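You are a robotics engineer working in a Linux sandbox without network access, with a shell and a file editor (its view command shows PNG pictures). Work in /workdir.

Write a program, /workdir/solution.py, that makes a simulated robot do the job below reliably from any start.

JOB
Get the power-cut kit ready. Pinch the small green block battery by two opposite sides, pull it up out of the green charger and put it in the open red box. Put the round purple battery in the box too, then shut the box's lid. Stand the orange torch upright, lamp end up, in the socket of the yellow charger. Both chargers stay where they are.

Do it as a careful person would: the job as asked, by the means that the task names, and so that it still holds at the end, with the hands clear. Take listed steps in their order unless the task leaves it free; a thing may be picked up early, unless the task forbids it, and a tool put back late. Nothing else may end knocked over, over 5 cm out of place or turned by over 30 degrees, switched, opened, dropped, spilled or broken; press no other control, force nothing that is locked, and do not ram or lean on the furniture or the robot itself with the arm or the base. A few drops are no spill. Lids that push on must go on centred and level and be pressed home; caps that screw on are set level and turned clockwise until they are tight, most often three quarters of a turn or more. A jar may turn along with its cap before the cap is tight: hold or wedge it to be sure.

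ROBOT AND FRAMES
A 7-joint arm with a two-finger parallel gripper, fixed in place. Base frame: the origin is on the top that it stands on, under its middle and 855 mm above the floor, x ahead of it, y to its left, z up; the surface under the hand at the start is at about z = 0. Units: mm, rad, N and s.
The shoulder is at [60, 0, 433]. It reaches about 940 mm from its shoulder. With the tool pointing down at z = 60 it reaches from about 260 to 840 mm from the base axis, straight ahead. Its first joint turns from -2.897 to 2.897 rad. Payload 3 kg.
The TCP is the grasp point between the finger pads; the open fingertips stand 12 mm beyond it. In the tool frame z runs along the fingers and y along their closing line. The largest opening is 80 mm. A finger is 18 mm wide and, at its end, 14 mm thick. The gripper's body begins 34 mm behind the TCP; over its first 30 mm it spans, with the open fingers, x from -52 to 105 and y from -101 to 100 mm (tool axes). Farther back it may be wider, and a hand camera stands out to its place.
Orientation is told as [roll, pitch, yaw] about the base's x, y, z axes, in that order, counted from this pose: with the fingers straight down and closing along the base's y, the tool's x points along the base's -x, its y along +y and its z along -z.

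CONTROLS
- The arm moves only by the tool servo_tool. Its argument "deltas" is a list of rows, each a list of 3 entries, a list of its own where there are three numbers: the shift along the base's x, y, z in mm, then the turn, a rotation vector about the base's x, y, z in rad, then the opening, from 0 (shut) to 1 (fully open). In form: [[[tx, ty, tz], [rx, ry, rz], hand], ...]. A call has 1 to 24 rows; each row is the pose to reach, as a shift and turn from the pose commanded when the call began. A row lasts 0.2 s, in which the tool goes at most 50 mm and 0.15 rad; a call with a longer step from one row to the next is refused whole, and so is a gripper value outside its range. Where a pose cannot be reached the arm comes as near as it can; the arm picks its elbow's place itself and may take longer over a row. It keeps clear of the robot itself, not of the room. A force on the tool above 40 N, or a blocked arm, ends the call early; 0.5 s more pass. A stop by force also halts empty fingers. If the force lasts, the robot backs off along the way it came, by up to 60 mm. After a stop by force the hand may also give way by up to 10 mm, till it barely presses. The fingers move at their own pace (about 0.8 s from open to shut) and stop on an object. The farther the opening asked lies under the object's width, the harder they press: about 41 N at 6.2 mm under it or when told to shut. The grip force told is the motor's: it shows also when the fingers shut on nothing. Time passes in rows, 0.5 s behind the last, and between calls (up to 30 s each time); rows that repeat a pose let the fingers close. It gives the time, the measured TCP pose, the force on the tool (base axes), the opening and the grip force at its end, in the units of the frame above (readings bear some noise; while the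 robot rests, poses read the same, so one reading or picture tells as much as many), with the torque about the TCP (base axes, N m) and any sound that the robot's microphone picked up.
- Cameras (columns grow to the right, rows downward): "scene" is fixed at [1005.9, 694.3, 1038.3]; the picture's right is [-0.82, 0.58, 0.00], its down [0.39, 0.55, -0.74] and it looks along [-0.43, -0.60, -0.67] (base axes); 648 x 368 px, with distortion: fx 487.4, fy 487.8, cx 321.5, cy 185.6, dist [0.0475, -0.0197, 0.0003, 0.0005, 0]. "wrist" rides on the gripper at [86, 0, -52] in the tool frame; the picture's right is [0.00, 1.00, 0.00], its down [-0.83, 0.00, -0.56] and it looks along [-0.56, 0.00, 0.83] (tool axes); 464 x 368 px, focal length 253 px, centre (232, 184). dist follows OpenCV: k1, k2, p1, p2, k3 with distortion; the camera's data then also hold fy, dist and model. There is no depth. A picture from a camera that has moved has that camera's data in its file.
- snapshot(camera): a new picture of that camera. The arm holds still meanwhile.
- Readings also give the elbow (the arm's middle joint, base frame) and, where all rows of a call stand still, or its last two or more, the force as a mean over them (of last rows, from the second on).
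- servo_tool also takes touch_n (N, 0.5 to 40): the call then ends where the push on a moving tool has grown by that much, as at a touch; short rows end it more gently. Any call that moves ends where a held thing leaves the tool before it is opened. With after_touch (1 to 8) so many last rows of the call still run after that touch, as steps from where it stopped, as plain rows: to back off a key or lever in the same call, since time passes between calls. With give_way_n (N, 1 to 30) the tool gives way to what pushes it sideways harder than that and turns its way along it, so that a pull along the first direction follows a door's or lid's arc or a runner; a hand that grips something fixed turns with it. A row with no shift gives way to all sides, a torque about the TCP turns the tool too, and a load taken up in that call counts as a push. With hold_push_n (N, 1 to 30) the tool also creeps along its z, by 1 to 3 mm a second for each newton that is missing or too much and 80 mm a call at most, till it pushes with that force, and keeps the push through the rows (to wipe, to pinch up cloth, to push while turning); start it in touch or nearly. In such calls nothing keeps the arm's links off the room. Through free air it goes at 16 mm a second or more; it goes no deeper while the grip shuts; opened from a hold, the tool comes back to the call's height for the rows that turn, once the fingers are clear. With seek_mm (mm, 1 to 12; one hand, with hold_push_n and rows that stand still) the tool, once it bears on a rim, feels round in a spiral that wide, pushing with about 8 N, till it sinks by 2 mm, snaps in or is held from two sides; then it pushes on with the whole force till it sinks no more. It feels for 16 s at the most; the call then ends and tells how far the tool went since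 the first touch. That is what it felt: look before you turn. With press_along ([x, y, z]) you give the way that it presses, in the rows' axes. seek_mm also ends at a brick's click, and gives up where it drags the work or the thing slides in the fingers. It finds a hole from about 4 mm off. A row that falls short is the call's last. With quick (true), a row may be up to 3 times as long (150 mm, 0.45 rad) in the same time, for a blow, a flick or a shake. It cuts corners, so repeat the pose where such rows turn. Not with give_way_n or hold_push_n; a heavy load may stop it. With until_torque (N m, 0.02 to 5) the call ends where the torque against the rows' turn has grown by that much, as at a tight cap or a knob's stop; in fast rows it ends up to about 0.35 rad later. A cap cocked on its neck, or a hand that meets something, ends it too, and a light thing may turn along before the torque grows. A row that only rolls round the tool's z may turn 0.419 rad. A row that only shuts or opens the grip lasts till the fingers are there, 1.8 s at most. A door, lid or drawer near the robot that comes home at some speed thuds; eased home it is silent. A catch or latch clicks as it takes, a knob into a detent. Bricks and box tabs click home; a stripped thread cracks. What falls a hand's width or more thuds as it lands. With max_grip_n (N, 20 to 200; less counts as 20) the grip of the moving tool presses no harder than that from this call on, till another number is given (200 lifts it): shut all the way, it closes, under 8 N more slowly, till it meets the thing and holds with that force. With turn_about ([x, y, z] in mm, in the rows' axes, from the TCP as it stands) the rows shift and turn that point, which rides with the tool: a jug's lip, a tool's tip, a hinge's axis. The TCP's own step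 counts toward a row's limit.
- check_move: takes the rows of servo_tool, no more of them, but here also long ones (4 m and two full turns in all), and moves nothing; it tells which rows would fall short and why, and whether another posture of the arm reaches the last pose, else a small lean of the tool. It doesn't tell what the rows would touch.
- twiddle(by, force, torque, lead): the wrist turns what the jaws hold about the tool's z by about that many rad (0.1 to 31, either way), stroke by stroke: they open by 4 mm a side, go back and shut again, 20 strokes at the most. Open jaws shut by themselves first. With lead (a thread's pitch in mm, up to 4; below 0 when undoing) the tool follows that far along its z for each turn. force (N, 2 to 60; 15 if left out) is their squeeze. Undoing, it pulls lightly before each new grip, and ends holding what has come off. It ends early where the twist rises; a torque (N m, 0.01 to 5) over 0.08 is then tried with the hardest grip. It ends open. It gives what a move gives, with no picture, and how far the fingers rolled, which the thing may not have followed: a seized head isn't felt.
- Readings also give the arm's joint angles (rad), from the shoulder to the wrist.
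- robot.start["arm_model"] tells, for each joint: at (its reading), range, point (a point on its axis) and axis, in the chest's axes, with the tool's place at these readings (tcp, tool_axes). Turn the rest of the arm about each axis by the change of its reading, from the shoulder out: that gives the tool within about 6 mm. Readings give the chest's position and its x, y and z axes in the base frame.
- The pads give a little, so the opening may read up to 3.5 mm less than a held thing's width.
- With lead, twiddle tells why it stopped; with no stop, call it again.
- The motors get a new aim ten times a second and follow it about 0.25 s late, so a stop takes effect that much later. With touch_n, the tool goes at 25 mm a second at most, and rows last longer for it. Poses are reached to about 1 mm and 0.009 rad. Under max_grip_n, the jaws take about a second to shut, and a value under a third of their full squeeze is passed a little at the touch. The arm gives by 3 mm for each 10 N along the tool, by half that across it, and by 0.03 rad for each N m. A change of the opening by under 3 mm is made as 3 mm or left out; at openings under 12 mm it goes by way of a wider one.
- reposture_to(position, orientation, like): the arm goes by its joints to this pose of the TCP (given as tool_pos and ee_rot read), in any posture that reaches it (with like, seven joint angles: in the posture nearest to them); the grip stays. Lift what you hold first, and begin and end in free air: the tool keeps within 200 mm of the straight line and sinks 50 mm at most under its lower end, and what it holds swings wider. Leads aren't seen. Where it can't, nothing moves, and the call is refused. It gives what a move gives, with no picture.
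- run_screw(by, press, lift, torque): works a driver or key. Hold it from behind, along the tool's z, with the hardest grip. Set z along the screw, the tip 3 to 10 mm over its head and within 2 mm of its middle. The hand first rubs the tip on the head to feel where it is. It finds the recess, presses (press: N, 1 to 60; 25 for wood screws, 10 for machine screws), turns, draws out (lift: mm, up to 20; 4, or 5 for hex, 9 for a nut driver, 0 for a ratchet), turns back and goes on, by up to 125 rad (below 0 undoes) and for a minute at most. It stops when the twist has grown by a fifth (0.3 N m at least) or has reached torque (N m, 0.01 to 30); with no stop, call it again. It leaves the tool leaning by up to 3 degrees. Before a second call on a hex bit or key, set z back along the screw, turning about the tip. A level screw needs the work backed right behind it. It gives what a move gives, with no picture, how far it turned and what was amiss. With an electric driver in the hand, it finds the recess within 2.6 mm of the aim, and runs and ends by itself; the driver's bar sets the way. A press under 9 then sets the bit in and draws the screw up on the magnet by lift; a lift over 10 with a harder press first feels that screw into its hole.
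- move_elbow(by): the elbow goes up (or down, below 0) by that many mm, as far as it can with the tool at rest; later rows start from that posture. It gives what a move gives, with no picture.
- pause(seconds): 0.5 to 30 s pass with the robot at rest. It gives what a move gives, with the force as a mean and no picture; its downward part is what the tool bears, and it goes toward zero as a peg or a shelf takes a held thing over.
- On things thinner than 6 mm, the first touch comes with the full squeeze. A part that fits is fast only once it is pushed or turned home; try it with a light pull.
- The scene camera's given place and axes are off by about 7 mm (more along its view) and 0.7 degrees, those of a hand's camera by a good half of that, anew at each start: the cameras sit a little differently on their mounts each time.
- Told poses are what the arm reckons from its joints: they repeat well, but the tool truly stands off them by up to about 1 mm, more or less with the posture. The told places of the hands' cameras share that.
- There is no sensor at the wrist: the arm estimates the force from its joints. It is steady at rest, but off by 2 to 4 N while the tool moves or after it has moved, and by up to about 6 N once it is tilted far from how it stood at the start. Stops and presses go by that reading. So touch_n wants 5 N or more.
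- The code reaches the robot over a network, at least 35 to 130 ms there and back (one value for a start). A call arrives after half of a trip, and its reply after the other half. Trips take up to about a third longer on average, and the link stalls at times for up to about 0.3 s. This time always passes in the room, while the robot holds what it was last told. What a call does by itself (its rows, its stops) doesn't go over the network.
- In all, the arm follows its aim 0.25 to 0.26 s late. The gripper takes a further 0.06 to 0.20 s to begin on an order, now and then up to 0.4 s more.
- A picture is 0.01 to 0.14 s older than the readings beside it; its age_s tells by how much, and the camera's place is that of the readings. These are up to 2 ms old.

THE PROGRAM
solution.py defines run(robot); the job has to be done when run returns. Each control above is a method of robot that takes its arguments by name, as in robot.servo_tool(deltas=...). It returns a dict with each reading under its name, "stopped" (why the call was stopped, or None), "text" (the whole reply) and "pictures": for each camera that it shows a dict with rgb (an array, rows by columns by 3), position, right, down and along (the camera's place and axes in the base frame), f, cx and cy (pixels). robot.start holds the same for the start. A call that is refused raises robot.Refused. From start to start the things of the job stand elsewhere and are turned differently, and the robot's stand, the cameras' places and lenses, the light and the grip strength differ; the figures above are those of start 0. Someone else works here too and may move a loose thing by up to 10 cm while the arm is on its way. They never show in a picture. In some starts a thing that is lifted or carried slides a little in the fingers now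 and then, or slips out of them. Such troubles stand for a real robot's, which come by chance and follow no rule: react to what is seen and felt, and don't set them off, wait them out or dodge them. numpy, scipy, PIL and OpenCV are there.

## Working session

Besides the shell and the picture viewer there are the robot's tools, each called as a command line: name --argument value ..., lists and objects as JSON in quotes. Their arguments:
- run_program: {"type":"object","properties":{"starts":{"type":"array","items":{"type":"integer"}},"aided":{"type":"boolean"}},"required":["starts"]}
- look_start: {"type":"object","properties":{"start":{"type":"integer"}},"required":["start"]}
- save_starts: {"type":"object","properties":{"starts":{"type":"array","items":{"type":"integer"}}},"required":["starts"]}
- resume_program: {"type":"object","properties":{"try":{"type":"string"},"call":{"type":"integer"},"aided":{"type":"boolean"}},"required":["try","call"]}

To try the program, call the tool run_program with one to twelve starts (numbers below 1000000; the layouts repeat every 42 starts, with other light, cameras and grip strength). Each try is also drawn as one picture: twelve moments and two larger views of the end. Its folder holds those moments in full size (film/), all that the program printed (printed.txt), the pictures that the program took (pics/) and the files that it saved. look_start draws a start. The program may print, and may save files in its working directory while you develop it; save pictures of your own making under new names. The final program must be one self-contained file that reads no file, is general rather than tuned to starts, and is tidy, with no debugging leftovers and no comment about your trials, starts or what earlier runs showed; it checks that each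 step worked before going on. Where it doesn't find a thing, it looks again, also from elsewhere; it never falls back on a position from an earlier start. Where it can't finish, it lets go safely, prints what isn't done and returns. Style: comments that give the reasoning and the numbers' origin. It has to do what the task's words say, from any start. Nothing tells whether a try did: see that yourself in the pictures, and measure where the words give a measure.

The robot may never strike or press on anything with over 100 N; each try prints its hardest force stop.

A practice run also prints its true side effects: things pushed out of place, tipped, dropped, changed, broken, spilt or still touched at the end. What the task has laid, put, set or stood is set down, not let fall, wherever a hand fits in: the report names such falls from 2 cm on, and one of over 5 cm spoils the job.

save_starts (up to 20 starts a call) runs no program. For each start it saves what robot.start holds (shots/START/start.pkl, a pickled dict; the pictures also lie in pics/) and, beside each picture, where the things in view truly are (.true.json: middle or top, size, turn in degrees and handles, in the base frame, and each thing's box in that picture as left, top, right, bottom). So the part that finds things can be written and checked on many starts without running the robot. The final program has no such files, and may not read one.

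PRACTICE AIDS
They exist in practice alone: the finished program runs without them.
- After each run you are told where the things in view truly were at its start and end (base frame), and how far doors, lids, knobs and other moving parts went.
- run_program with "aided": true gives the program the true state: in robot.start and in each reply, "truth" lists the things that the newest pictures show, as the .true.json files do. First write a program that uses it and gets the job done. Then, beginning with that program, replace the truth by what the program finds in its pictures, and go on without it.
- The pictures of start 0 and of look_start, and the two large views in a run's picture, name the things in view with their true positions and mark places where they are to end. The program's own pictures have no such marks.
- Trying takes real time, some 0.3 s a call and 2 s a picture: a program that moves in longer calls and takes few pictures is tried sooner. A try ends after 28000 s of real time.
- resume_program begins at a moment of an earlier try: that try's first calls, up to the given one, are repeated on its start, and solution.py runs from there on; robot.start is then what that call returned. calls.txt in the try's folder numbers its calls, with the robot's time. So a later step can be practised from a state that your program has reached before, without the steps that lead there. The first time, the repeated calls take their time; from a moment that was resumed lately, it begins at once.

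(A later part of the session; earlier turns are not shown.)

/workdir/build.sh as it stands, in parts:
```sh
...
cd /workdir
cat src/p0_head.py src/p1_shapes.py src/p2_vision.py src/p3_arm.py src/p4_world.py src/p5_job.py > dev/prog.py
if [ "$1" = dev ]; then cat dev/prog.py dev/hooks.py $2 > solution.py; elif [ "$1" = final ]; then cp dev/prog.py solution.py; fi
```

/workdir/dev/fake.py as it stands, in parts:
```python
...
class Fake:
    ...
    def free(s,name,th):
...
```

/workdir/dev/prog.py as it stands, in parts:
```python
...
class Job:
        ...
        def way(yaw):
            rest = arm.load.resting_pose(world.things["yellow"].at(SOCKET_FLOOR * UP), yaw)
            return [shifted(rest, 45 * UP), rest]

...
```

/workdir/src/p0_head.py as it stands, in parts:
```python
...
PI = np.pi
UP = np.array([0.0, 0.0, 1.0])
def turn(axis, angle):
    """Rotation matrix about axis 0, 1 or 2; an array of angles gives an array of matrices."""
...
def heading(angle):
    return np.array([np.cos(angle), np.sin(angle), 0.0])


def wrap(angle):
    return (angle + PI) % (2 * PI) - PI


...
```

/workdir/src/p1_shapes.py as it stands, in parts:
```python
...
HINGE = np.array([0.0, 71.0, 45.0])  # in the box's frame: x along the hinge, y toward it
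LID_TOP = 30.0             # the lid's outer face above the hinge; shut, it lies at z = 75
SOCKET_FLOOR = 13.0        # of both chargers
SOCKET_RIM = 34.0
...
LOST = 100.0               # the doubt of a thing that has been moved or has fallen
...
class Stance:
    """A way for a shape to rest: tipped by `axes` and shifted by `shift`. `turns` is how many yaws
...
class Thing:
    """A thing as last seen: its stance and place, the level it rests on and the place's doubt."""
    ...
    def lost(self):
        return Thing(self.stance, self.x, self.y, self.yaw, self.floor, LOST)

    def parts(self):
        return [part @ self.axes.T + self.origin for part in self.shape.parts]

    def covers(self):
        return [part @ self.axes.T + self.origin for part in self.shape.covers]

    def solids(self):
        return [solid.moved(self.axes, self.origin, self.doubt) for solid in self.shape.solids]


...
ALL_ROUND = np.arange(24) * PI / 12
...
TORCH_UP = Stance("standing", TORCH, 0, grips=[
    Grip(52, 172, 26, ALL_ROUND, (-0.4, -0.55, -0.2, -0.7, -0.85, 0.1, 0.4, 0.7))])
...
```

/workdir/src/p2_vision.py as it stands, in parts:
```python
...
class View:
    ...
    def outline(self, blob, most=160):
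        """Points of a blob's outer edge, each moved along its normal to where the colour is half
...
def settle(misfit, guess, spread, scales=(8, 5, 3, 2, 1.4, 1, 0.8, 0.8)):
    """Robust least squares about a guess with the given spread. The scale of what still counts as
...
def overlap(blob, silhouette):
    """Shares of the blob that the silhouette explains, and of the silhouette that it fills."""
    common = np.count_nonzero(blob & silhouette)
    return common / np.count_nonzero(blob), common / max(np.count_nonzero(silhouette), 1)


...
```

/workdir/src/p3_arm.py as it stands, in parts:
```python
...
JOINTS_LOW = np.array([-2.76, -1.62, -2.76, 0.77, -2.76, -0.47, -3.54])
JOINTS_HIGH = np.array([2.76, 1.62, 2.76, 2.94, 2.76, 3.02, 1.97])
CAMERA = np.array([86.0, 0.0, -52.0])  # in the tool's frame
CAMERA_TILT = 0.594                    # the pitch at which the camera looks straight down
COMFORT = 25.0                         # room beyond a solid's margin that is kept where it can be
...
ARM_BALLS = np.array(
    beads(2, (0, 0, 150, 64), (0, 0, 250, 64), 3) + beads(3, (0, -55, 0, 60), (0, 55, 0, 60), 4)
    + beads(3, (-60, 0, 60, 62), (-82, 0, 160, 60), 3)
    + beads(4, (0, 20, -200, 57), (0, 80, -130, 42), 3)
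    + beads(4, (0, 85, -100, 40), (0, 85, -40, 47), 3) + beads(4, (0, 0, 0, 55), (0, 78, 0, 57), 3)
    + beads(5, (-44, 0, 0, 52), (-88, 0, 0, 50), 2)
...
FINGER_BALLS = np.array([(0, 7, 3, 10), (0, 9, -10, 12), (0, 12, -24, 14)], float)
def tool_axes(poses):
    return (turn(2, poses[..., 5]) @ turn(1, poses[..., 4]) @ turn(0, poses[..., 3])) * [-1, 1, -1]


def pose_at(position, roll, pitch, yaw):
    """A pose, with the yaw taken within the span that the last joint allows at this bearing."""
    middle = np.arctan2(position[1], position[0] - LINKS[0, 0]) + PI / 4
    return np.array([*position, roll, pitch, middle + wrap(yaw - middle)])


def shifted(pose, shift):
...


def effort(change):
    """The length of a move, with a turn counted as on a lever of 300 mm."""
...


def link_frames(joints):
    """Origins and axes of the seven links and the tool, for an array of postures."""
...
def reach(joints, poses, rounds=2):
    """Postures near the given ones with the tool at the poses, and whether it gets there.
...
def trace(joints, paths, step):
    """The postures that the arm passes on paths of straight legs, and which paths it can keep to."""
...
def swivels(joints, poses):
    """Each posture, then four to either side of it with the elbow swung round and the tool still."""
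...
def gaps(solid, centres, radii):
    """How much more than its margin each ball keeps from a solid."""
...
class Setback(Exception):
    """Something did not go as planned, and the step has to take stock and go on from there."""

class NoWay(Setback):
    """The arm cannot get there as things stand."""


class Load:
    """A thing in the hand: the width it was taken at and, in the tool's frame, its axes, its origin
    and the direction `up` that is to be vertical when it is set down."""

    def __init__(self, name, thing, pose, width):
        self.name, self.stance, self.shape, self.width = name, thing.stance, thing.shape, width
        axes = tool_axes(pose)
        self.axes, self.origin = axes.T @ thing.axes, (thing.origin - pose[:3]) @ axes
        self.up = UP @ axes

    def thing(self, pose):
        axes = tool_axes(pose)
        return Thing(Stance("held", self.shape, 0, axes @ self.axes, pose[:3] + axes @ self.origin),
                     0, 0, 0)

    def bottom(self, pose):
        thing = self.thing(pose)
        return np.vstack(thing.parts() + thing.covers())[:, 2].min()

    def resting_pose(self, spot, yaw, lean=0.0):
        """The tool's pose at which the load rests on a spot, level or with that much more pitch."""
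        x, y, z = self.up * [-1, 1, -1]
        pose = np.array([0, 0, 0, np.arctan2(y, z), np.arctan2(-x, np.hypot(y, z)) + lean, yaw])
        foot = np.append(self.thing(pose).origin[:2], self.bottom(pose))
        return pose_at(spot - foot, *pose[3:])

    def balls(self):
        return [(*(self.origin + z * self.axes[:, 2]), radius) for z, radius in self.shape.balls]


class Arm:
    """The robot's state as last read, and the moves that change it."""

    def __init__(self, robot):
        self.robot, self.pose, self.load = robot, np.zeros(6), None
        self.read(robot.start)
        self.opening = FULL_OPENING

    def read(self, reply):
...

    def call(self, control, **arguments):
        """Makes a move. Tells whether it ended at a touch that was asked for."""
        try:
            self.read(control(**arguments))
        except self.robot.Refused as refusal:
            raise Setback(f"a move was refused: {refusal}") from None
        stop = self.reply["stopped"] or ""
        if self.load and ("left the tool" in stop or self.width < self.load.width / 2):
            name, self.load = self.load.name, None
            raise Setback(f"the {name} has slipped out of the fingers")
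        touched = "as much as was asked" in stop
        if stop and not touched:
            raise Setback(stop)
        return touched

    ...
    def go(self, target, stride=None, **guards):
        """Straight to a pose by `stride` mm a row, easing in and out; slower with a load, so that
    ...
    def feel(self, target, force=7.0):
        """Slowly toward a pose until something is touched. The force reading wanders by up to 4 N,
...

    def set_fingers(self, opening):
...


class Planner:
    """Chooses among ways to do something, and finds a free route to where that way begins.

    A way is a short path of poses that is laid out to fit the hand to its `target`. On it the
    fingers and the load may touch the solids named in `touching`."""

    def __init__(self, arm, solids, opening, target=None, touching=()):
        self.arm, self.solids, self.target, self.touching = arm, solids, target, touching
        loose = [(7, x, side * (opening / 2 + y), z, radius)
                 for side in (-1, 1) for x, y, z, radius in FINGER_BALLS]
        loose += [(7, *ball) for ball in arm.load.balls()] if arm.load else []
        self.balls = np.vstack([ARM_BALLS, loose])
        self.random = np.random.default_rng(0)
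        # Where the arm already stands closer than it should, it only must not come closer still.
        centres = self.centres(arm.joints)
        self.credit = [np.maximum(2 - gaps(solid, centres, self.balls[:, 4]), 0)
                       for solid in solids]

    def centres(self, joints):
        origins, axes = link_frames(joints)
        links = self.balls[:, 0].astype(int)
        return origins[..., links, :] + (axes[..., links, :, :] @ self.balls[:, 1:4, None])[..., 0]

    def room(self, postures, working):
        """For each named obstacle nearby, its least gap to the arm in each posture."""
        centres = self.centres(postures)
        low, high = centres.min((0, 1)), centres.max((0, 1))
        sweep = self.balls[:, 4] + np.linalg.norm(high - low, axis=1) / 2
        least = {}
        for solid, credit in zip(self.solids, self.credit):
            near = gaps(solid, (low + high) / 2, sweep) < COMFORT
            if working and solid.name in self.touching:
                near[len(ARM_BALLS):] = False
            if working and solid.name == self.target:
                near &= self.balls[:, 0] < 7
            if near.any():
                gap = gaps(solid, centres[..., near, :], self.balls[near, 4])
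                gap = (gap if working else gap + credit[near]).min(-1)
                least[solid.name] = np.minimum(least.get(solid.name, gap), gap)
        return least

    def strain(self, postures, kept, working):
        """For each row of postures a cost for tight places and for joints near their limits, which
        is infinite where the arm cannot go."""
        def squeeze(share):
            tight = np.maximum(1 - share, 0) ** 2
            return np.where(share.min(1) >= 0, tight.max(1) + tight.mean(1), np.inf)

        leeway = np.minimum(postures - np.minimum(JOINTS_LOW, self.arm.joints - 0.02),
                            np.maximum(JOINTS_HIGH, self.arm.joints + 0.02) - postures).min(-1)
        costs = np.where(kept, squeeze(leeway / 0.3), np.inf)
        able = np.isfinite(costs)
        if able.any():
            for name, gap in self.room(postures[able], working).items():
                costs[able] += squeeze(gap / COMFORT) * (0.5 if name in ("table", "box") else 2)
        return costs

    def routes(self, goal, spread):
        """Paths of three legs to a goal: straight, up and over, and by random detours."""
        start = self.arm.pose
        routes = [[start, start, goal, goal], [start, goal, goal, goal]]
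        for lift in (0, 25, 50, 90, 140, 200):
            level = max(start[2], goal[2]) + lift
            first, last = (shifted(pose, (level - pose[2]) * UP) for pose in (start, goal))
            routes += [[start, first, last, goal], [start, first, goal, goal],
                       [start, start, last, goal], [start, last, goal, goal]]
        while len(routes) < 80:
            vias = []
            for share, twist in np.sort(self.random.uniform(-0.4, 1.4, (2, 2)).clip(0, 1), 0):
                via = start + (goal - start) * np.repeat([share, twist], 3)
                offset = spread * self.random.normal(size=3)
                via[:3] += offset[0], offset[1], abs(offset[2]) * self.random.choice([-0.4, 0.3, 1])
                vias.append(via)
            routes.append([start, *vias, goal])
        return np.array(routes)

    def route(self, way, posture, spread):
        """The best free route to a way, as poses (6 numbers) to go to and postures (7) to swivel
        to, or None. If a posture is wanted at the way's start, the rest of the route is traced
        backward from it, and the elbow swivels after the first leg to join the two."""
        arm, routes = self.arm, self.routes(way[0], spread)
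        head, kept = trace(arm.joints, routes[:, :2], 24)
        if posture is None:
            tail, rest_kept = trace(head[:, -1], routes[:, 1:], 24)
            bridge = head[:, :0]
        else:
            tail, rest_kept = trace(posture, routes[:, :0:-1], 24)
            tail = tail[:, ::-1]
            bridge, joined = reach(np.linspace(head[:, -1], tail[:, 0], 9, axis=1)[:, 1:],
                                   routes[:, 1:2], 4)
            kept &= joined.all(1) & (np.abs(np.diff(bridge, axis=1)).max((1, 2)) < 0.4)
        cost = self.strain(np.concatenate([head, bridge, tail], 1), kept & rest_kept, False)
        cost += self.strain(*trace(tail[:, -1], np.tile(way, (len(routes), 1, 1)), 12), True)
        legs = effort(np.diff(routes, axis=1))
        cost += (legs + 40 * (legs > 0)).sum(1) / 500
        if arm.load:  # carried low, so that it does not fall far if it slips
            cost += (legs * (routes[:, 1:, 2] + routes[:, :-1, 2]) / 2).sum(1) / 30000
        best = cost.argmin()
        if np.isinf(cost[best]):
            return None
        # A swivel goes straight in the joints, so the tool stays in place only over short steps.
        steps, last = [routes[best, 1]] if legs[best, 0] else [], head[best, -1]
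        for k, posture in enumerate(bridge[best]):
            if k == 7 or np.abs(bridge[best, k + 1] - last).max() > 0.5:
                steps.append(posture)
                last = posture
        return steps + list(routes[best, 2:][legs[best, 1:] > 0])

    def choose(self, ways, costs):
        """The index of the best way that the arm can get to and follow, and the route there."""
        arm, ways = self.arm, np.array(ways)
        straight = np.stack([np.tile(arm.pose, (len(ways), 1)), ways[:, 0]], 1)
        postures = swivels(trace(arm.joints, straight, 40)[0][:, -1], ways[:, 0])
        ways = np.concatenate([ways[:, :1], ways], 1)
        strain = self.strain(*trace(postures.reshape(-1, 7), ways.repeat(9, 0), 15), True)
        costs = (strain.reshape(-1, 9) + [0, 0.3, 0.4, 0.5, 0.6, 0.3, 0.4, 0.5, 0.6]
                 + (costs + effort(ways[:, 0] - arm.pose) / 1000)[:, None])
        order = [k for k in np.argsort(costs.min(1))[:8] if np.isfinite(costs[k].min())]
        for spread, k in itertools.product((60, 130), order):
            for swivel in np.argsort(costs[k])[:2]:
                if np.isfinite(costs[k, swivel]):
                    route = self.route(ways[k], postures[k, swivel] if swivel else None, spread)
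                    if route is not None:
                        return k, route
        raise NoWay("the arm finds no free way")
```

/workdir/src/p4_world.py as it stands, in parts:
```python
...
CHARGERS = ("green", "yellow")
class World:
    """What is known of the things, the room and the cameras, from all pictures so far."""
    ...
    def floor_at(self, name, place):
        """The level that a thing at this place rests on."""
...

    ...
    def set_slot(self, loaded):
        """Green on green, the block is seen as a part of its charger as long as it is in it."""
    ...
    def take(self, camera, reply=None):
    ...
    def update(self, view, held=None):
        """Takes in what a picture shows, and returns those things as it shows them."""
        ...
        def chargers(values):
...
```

```bash
cd /workdir; python - <<'E'
p='src/p3_arm.py'
s=open(p).read()
a=s.index('class NoWay(Setback)');b=s.index('class Arm:')
s=s[:a]+'''class NoWay(Setback):
    """The arm cannot get there as things stand. `planners` are those that found no way."""

    def __init__(self, planners):
        super().__init__("the arm finds no free way")
        self.planners = planners

    def strain_among(self, solids):
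        """The least strain of any of the ways, if the obstacles were these."""
        return min(planner.strain(*planner.traced, True, solids).min() for planner in self.planners)


class Load:
    """A thing in the hand: the width it was taken at and, in the tool's frame, its axes, its origin
    and the direction `up` that is to be vertical when it is set down."""

    def __init__(self, name, thing, pose, width):
        self.name, self.stance, self.shape, self.width = name, thing.stance, thing.shape, width
        axes = tool_axes(pose)
        self.axes, self.origin = axes.T @ thing.axes, (thing.origin - pose[:3]) @ axes
        self.origin[1] = 0  # the fingers centre it
        self.up, self.taken = UP @ axes, (self.axes, self.origin)

    def thing(self, pose):
        axes = tool_axes(pose)
        return Thing(Stance("held", self.shape, 0, axes @ self.axes, pose[:3] + axes @ self.origin),
                     0, 0, 0)

    def foot(self, pose):
        """The point under the load's middle, at the level of its lowest point."""
        thing = self.thing(pose)
        points = np.vstack(thing.parts() + thing.covers())
        middle = thing.origin if self.stance is TORCH_UP else points.mean(0)
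        return np.append(middle[:2], points[:, 2].min())

    def resting_pose(self, spot, yaw, lean=0.0):
        """The tool's pose at which the load rests on a spot, level or with that much more pitch."""
        x, y, z = self.up * [-1, 1, -1]
        pose = np.array([0, 0, 0, np.arctan2(y, z), np.arctan2(-x, np.hypot(y, z)) + lean, yaw])
        return pose_at(spot - self.foot(pose), *pose[3:])

    def balls(self):
        return [(*(self.origin + z * self.axes[:, 2]), radius) for z, radius in self.shape.balls]

    def measure(self, view, pose):
        """Fits where the load sits in the fingers, and tells how far it has sunk in them."""
        down = -UP @ tool_axes(pose)
        shifts = np.array([down, np.cross([0, 1, 0], down), [0, 1, 0]])

        def hold(values):
            swing = turn(1, values[3]) @ turn(0, values[4])
            self.axes = swing @ self.taken[0]
            self.origin = swing @ self.taken[1] + values[:3] @ shifts
            return self.thing(pose)

        def misfit(values):  # the last value takes up a blur or shade that widens the outline
            thing = hold(values)
            return 0.3 * (view.misfit(edge, thing.parts(), thing.covers()) - values[5])

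        # First roughly: where it covers most of its own colour and least of the table and box.
        votes = view.masks[self.shape.colour].astype(int) - view.masks["wood"] - view.masks["red"]
        guesses = [np.array([sunk, 0, 0, swing, 0, 0]) for sunk in range(0, 28, 3)
                   for swing in ((0, -0.15, 0.15, -0.35, 0.35) if self.name == "torch" else (0,))]
        best = max(guesses, key=lambda values: votes[view.silhouette(hold(values)) > 0].sum()
                   - 10 * values[0] - 300 * abs(values[3]))
        silhouette = view.silhouette(hold(best))
        blobs = [blob for blob in view.blobs(self.shape.colour) if overlap(blob, silhouette)[1] > 0.5]
        if self.name == "torch" and blobs:
            edge = view.outline(blobs[0])
            best = settle(misfit, best, [5, 1, 0.7, 0.1, 0.015, 0.7], (3, 2, 1, 0.6, 0.4, 0.3, 0.3))
        hold(best)
        if self.stance is TORCH_UP:
            self.up = self.axes[:, 2]
        return best[0]


'''+s[b:]
a=s.index('class Planner:')
s=s[:a]+'''class Planner:
    """Chooses among ways to do something, and finds a free route to where that way begins.

    A way is a short path of poses that is laid out to fit the hand to its `target`. On it the
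    fingers and the load may touch the solids named in `touching`."""

    def __init__(self, arm, solids, ways, costs, opening, target=None, touching=()):
        self.arm, self.solids, self.ways, self.costs = arm, solids, np.array(ways), np.array(costs)
        self.opening, self.target, self.touching = opening, target, touching
        loose = [(7, x, side * (opening / 2 + y), z, radius)
                 for side in (-1, 1) for x, y, z, radius in FINGER_BALLS]
        loose += [(7, *ball) for ball in arm.load.balls()] if arm.load else []
        self.balls = np.vstack([ARM_BALLS, loose])
        self.random, self.traced = np.random.default_rng(0), None

    def centres(self, joints):
        origins, axes = link_frames(joints)
        links = self.balls[:, 0].astype(int)
        return origins[..., links, :] + (axes[..., links, :, :] @ self.balls[:, 1:4, None])[..., 0]

    def room(self, postures, working, solids):
        """For each named obstacle nearby, its least gap to the arm in each posture."""
        centres, present = self.centres(postures), self.centres(self.arm.joints)
        low, high = centres.min((0, 1)), centres.max((0, 1))
        sweep = self.balls[:, 4] + np.linalg.norm(high - low, axis=1) / 2
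        least = {}
        for solid in solids:
            near = gaps(solid, (low + high) / 2, sweep) < COMFORT
            if working and solid.name in self.touching:
                near[len(ARM_BALLS):] = False
            if working and solid.name == self.target:
                near &= self.balls[:, 0] < 7
            if near.any():
                gap = gaps(solid, centres[..., near, :], self.balls[near, 4])
                if not working:  # what is already too close only must not come closer still
                    gap += np.maximum(2 - gaps(solid, present[near], self.balls[near, 4]), 0)
                least[solid.name] = np.minimum(least.get(solid.name, np.inf), gap.min(-1))
        return least

    def strain(self, postures, kept, working, solids=None):
        """For each row of postures a cost for tight places and for joints near their limits, which
        is infinite where the arm cannot go."""
        def squeeze(share):
            tight = np.maximum(1 - share, 0) ** 2
            return np.where(share.min(1) >= 0, tight.max(1) + tight.mean(1), np.inf)

        leeway = np.minimum(postures - np.minimum(JOINTS_LOW, self.arm.joints - 0.02),
                            np.maximum(JOINTS_HIGH, self.arm.joints + 0.02) - postures).min(-1)
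        costs = np.where(kept, squeeze(leeway / 0.3), np.inf)
        able = np.isfinite(costs)
        if able.any():
            for name, gap in self.room(postures[able], working, solids or self.solids).items():
                costs[able] += squeeze(gap / COMFORT) * (0.5 if name in ("table", "box") else 2)
        return costs

    def routes(self, start, goal, spread):
        """Paths of three legs to a goal: straight, up and over, and by random detours."""
        routes = [[start, start, goal, goal], [start, goal, goal, goal]]
        for lift in (0, 25, 50, 90, 140, 200):
            level = max(start[2], goal[2]) + lift
            first, last = (shifted(pose, (level - pose[2]) * UP) for pose in (start, goal))
            routes += [[start, first, last, goal], [start, first, goal, goal],
                       [start, start, last, goal], [start, last, goal, goal]]
        while len(routes) < 80:
            vias = []
            for share, twist in np.sort(self.random.uniform(-0.4, 1.4, (2, 2)).clip(0, 1), 0):
                via = start + (goal - start) * np.repeat([share, twist], 3)
                offset = spread * self.random.normal(size=3)
                via[:3] += offset[0], offset[1], abs(offset[2]) * self.random.choice([-0.4, 0.3, 1])
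                vias.append(via)
            routes.append([start, *vias, goal])
        return np.array(routes)

    def route(self, start, joints, way, posture, spread):
        """The best free route to a way, as poses (6 numbers) to go to and postures (7) to swivel
        to, and the posture at its end; or None. If a posture is wanted there, the rest of the route
        is traced backward from it, and the elbow swivels after the first leg to join the two."""
        routes = self.routes(start, way[0], spread)
        head, kept = trace(joints, routes[:, :2], 24)
        if posture is None:
            tail, rest_kept = trace(head[:, -1], routes[:, 1:], 24)
            bridge = head[:, :0]
        else:
            tail, rest_kept = trace(posture, routes[:, :0:-1], 24)
            tail = tail[:, ::-1]
            bridge, joined = reach(np.linspace(head[:, -1], tail[:, 0], 9, axis=1)[:, 1:],
                                   routes[:, 1:2], 4)
            kept &= joined.all(1) & (np.abs(np.diff(bridge, axis=1)).max((1, 2)) < 0.4)
        cost = self.strain(np.concatenate([head, bridge, tail], 1), kept & rest_kept, False)
        cost += self.strain(*trace(tail[:, -1], np.tile(way, (len(routes), 1, 1)), 12), True)
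        legs = effort(np.diff(routes, axis=1))
        cost += (legs + 40 * (legs > 0)).sum(1) / 500
        if self.arm.load:  # carried low, so that it does not fall far if it slips
            cost += (legs * (routes[:, 1:, 2] + routes[:, :-1, 2]) / 2).sum(1) / 30000
        best = cost.argmin()
        if np.isinf(cost[best]):
            return None
        # A swivel goes straight in the joints, so the tool stays in place only over short steps.
        steps, last = [routes[best, 1]] if legs[best, 0] else [], head[best, -1]
        for k, posture in enumerate(bridge[best]):
            if k == 7 or np.abs(bridge[best, k + 1] - last).max() > 0.5:
                steps.append(posture)
                last = posture
        return steps + list(routes[best, 2:][legs[best, 1:] > 0]), tail[best, -1]

    def choose(self, start, joints, ways, costs, spreads):
        """The best way that the arm can get to from a pose and follow, as its cost, its index, the
        route there and the posture at the route's end; or None."""
        straight = np.stack([np.tile(start, (len(ways), 1)), ways[:, 0]], 1)
        postures = swivels(trace(joints, straight, 40)[0][:, -1], ways[:, 0])
        ways = np.concatenate([ways[:, :1], ways], 1)
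        traced = trace(postures.reshape(-1, 7), ways.repeat(9, 0), 15)
        self.traced = self.traced or traced
        costs = (self.strain(*traced, True).reshape(-1, 9) + [0, 0.3, 0.4, 0.5, 0.6, 0.3, 0.4, 0.5, 0.6]
                 + (costs + effort(ways[:, 0] - start) / 1000)[:, None])
        # Where one way has no route, those with the hand turned alike seldom have one.
        order, ranks = [], costs.min(1)
        while len(order) < 6 and np.isfinite(ranks.min()):
            order.append(ranks.argmin())
            ranks[np.abs(ways[:, 0, 3:] - ways[order[-1], 0, 3:]).max(1) < 0.3] += 2
            ranks[order[-1]] = np.inf
        for spread, k in itertools.product(spreads, order):
            for swivel in np.argsort(costs[k])[:2]:
                found = np.isfinite(costs[k, swivel]) and self.route(
                    start, joints, ways[k], postures[k, swivel] if swivel else None, spread)
                if found:
                    return costs[k, swivel], k, *found
        return None

    def plan(self):
        """The best way's cost, its index and the route there, or None. If there is a free way but
        no direct route, the arm goes by way of a roomy place higher up."""
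        arm = self.arm
        direct = self.choose(arm.pose, arm.joints, self.ways, self.costs, (60, 130))
        if direct:
            return direct[:3]
        for _ in range(4 if np.isfinite(self.strain(*self.traced, True).min()) else 0):
            hubs = shifted(arm.pose, [0, 0, 110]) + self.random.normal(size=(40, 1, 6)) * [
                90, 90, 50, 0, 0.2, 0.8]
            first = self.choose(arm.pose, arm.joints, hubs, np.zeros(len(hubs)), (60,))
            second = first and self.choose(hubs[first[1], 0], first[3], self.ways, self.costs, (90,))
            if second:
                return second[0] + 2, second[1], first[2] + second[2]
        return None
'''
s=s.replace('''        if self.load and ("left the tool" in stop or self.width < self.load.width / 2):
            name, self.load = self.load.name, None
            raise Setback(f"the {name} has slipped out of the fingers")
''','''        if self.load and ("left the tool" in stop or self.width < self.load.width / 2):
            self.dropped, self.load = self.load, None
            raise Setback(f"the {self.dropped.name} has slipped out of the fingers")
''').replace('self.robot, self.pose, self.load = robot, np.zeros(6), None','self.robot, self.pose, self.load, self.dropped = robot, np.zeros(6), None, None')
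open(p,'w').write(s)
E
cat > src/p5_job.py <<'E'


# --------------------------------------------------------------------------------------- job

def grip_way(thing, grip, yaw, pitch, along):
    """The poses before a thing, at it, and with it lifted. The fingers go as deep as its middle,
    but their tips (12 past the TCP, 18 wide) stay 3 over what it rests in, and the palm (34 behind
    the TCP) stays 5 off its top."""
    ground = SOCKET_RIM if thing.floor == SOCKET_FLOOR else thing.floor
    top, cos, sin = thing.floor + grip.top, np.cos(pitch), abs(np.sin(pitch))
    jut = (grip.reach - along * np.cos(yaw) * np.sign(pitch)) * sin
    z = max(thing.floor + grip.top / 2, ground + 12 * cos + 9 * sin + 3, top - (29 - jut) / cos)
    at = pose_at([*thing.at([along, 0, 0])[:2], z], 0, pitch, thing.yaw + yaw)
    standoff = (top - z) * cos + jut + 28
    lift = 50 if thing.floor else 25  # clear of the box or charger, or just of the table
    return [shifted(at, -standoff * tool_axes(at)[:, 2]), at, shifted(at, lift * UP)]


def lid_way(box, along, yaw, pitch):
    """Poses in which the shut fingers' tips come in behind the lid, `along` from its middle, and
    follow its arc, 118 from the hinge. Along any other line the lid would drag the light box."""
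    extent = 9 * abs(np.sin(yaw)) + 14 * abs(np.cos(yaw))  # of the fingers, toward the lid
    tips = np.array([box.at(HINGE + turn(0, -angle) @ [along, -118, LID_TOP] + [0, extent, 0])
                     for angle in np.radians([111, 100, 88, 76, 64, 52, 40, 28, 16])])
    first = pose_at(tips[0], 0, pitch, box.yaw + yaw)
    fingers = tool_axes(first)[:, 2]
    return [shifted(first, -60 * fingers)] + [shifted(first, tip - tips[0] - 12 * fingers)
                                              for tip in tips]


def drag_way(box, side, yaw):
    """Poses in which the open fingers dip into the box, 21 short of the wall that lies toward
    `side` (a unit vector in the box's frame), and draw the box along by that wall."""
    wall = np.abs(side) @ [101, 65, 0] - 9  # where the fingers' middle is as they touch it
    return [pose_at(box.at(out * side + z * UP), 0, 0, box.yaw + yaw)
            for out, z in ((wall - 12, 75), (wall - 12, 34), (wall + BOX_SHIFT, 34))]


class Job:
    def __init__(self, robot):
        self.robot, self.arm, self.world = robot, Arm(robot), World(robot)
        self.box_drawn, self.regrips = np.zeros(3), 0
        for camera in ("scene", "wrist"):
            self.world.update(self.world.take(camera, robot.start))

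    # Looking and getting about

    def observe(self):
        """Looks with both cameras. Returns what the hand's camera shows, and how far a load has
        sunk in the fingers; a round battery cannot sink without falling out."""
        world, load = self.world, self.arm.load
        world.update(world.take("scene"), load and load.name)
        view = world.take("wrist")
        sunk = load.measure(view, self.arm.pose) if load and load.name != "cell" else 0.0
        return world.update(view, load and load.name), sunk

    def planner(self, ways, costs, opening=None, **allowed):
        return Planner(self.arm, self.world.solids(), ways, costs, opening or self.arm.width,
                       **allowed)

    def travel(self, *planners):
        """Goes to where the planners' best way begins. Returns the planner's and the way's index.
        Empty fingers are first set to the planner's opening."""
        arm = self.arm
        plans = [(plan, k) for k, plan in enumerate(map(Planner.plan, planners)) if plan]
        if not plans:
            raise NoWay(planners)
        (_, chosen, route), k = min(plans, key=lambda entry: entry[0][0])
        if not arm.load and abs(planners[k].opening - arm.width) > 2:
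            arm.set_fingers(planners[k].opening)
        for step in route:
            (arm.swivel if len(step) == 7 else arm.go)(step)
        return k, chosen

    def look_at(self, point, distance, yaws=ALL_ROUND[::2], name=None):
        """Looks at a point from about that far, from above as far as the room allows. Returns what
        the hand's camera shows there."""
        blocking = [solid for solid in self.world.solids(**{name: None} if name else {})
                    if solid.name != "table"]
        ways, costs = [], []
        for yaw, pitch, far, aside in itertools.product(yaws, (-0.1, 0.25, CAMERA_TILT, 0.9),
                                                        (1, 1.25), (0, -0.3, 0.3)):
            axes = tool_axes(np.array([0, 0, 0, 0, pitch, yaw]))
            sight = axes @ [-np.sin(CAMERA_TILT), aside, np.cos(CAMERA_TILT)]
            sight *= far * distance / np.linalg.norm(sight)
            ways.append([pose_at(point - sight - axes @ CAMERA, 0, pitch, yaw)])
            ray = point - np.outer(np.linspace(0.2, 1, 17), sight)
            hidden = any(gaps(solid, ray, 10).min() < 0 for solid in blocking)
            costs.append(3 * hidden + 2 * (far + sight[2] / distance) + far)
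        try:
            self.travel(self.planner(ways, costs))
        except NoWay:
            return {}
        return self.observe()[0]

    def locate(self, name):
        """Looks at a thing where it is thought to be, again from another side, and failing that
        all over the table."""
        world, arm = self.world, self.arm
        sought = "green" if name == "block" and "green" in world.watched else name
        spots = [(0, 100), (220, 100), (220, 280), (0, 280), (-200, 200), (-180, 0), (100, -90)]
        for number, spot in enumerate([None, None] + spots):
            if spot:
                self.look_at(world.room.at([*spot, 0]), 330)
            thing = world.things.get(sought)
            if thing and not (spot and thing.doubt == LOST):
                distance = {"box": 330, "torch": 270}.get(name, 230) + 0.7 * thing.doubt
                yaws = arm.pose[5] + ALL_ROUND[4:21:2] if number else ALL_ROUND[::2]
                if sought in self.look_at(np.vstack(thing.parts()).mean(0), distance, yaws, sought):
                    return world.things[name]
                if number:
                    world.things[sought] = thing.lost()
        if sought == "block":  # nowhere else, so it has stayed in its charger or dropped back in
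            world.set_slot(True)
            return self.locate(name)
        raise Setback(f"the {name} is nowhere to be seen")

    def survey(self):
        """Finds the room, and calibrates both cameras on the chargers."""
        world, arm = self.world, self.arm
        # Without a charger the room is unknown, but the air above the box is free.
        for yaw in (0, 0.7, -0.7, 1.4, -1.4):
            if world.room:
                break
            box = world.things.get("box")
            spot = box.place if box else 420 * heading(np.arctan2(arm.pose[1], arm.pose[0]))
            arm.go(pose_at([*spot[:2], 340], 0, 0.2 * bool(yaw), yaw))
            self.observe()
        if not world.room:
            raise Setback("neither charger is to be seen")
        for side, along in ((0, 150), (-PI / 2, 120), (PI / 2, 90)):
            self.look_at(world.room.at([along, 20, 20]), 300,
                         world.room.yaw + side + np.array([0, -0.3, 0.3]))
        for name in CHARGERS:
            if all(sighting[1] != name for sighting in world.sightings):
                self.locate(name)
        if world.doubts["wrist"] > 4:
            self.look_at(world.room.at([0, 20, 20]), 230, arm.pose[5] + ALL_ROUND[6:19:2])
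        world.surveyed = True
        world.set_slot(True)

    def take_stock(self, needed):
        """Before each attempt at a step: frees the hand unless it holds what the step needs, and
        looks for whatever has been lost sight of."""
        world, arm = self.world, self.arm
        if arm.dropped:
            load, arm.dropped = arm.dropped, None
            foot = load.foot(arm.pose)
            world.things[load.name] = Thing(load.stance, *foot[:2], 0).lost()
            if load.name == "block" and world.floor_at("block", foot[:2]) == SOCKET_FLOOR:
                world.set_slot(True)
            self.observe()

        def missing():
            return [name for name in world.watched if not (arm.load and arm.load.name == name)
                    and (name not in world.things or world.things[name].doubt > 14)]

        if arm.load and (arm.load.name != needed or any(
                world.things[name].doubt == LOST for name in missing())):
            self.set_aside()
        for name in world.watched:
            if not arm.load and name in missing():
                self.locate(name)

    # Taking and putting

    def pick(self, name):
        """Pinches a thing and lifts it."""
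        world, arm = self.world, self.arm
        planned, planners, options = world.things[name], [], []
        for grip in planned.stance.grips:
            options.append(list(itertools.product([grip], grip.yaws, grip.pitches, grip.alongs)))
            planners.append(self.planner(
                [grip_way(planned, *option) for option in options[-1]],
                [grip.cost + 0.4 * grip.pitches.index(pitch) + abs(along - grip.alongs[0]) / 14
                 for _, _, pitch, along in options[-1]],
                grip.opening, target=name, touching=("table", "green")))
        k, chosen = self.travel(*planners)
        # A last look from close by, since the thing may have been moved meanwhile.
        self.observe()
        thing, grip = world.things[name], planned.stance.grips[k]
        if thing.doubt > 8:
            self.locate(name)
        if (thing.doubt > 8 or thing.stance is not planned.stance
                or np.linalg.norm(thing.place - planned.place) > 8
                or abs(wrap(thing.yaw - planned.yaw)) > 0.15):
            raise Setback(f"the {name} lies elsewhere than planned")
        above, at, lifted = grip_way(thing, *options[k][chosen])
        above[5] = at[5] = lifted[5] = arm.pose[5] + wrap(at[5] - arm.pose[5])
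        arm.go(above)
        if arm.feel(at, 9) and arm.pose[2] > at[2] + 4:
            arm.go(above)
            self.locate(name)
            raise Setback(f"the fingers met something on the way down to the {name}")
        arm.set_fingers(0)
        if "green" in world.watched and name == "block":
            world.set_slot(False)
        # The pads give, so the opening may read up to 3.5 mm less than the width.
        if not -5 < arm.width - grip.width < 3:
            arm.set_fingers(grip.opening)
            arm.go(above)
            world.things[name] = thing.lost()
            raise Setback(f"the fingers did not close on the {name}")
        del world.things[name]
        arm.load, at = Load(name, thing, arm.pose, arm.width), arm.pose
        arm.go(lifted + at - np.append(at[:2], [at[2], *lifted[3:]]) * [0, 0, 1, 1, 1, 1]
               - np.append(lifted[:2], [0, 0, 0, 0]) + [0, 0, 0, *lifted[3:]] - [0, 0, 0, *at[3:]]
               + [0, 0, 0, *at[3:]] - [0, 0, 0, *lifted[3:]] + [0, 0, 0, *lifted[3:]], 10)
E
echo
```

```text
(no output)
```

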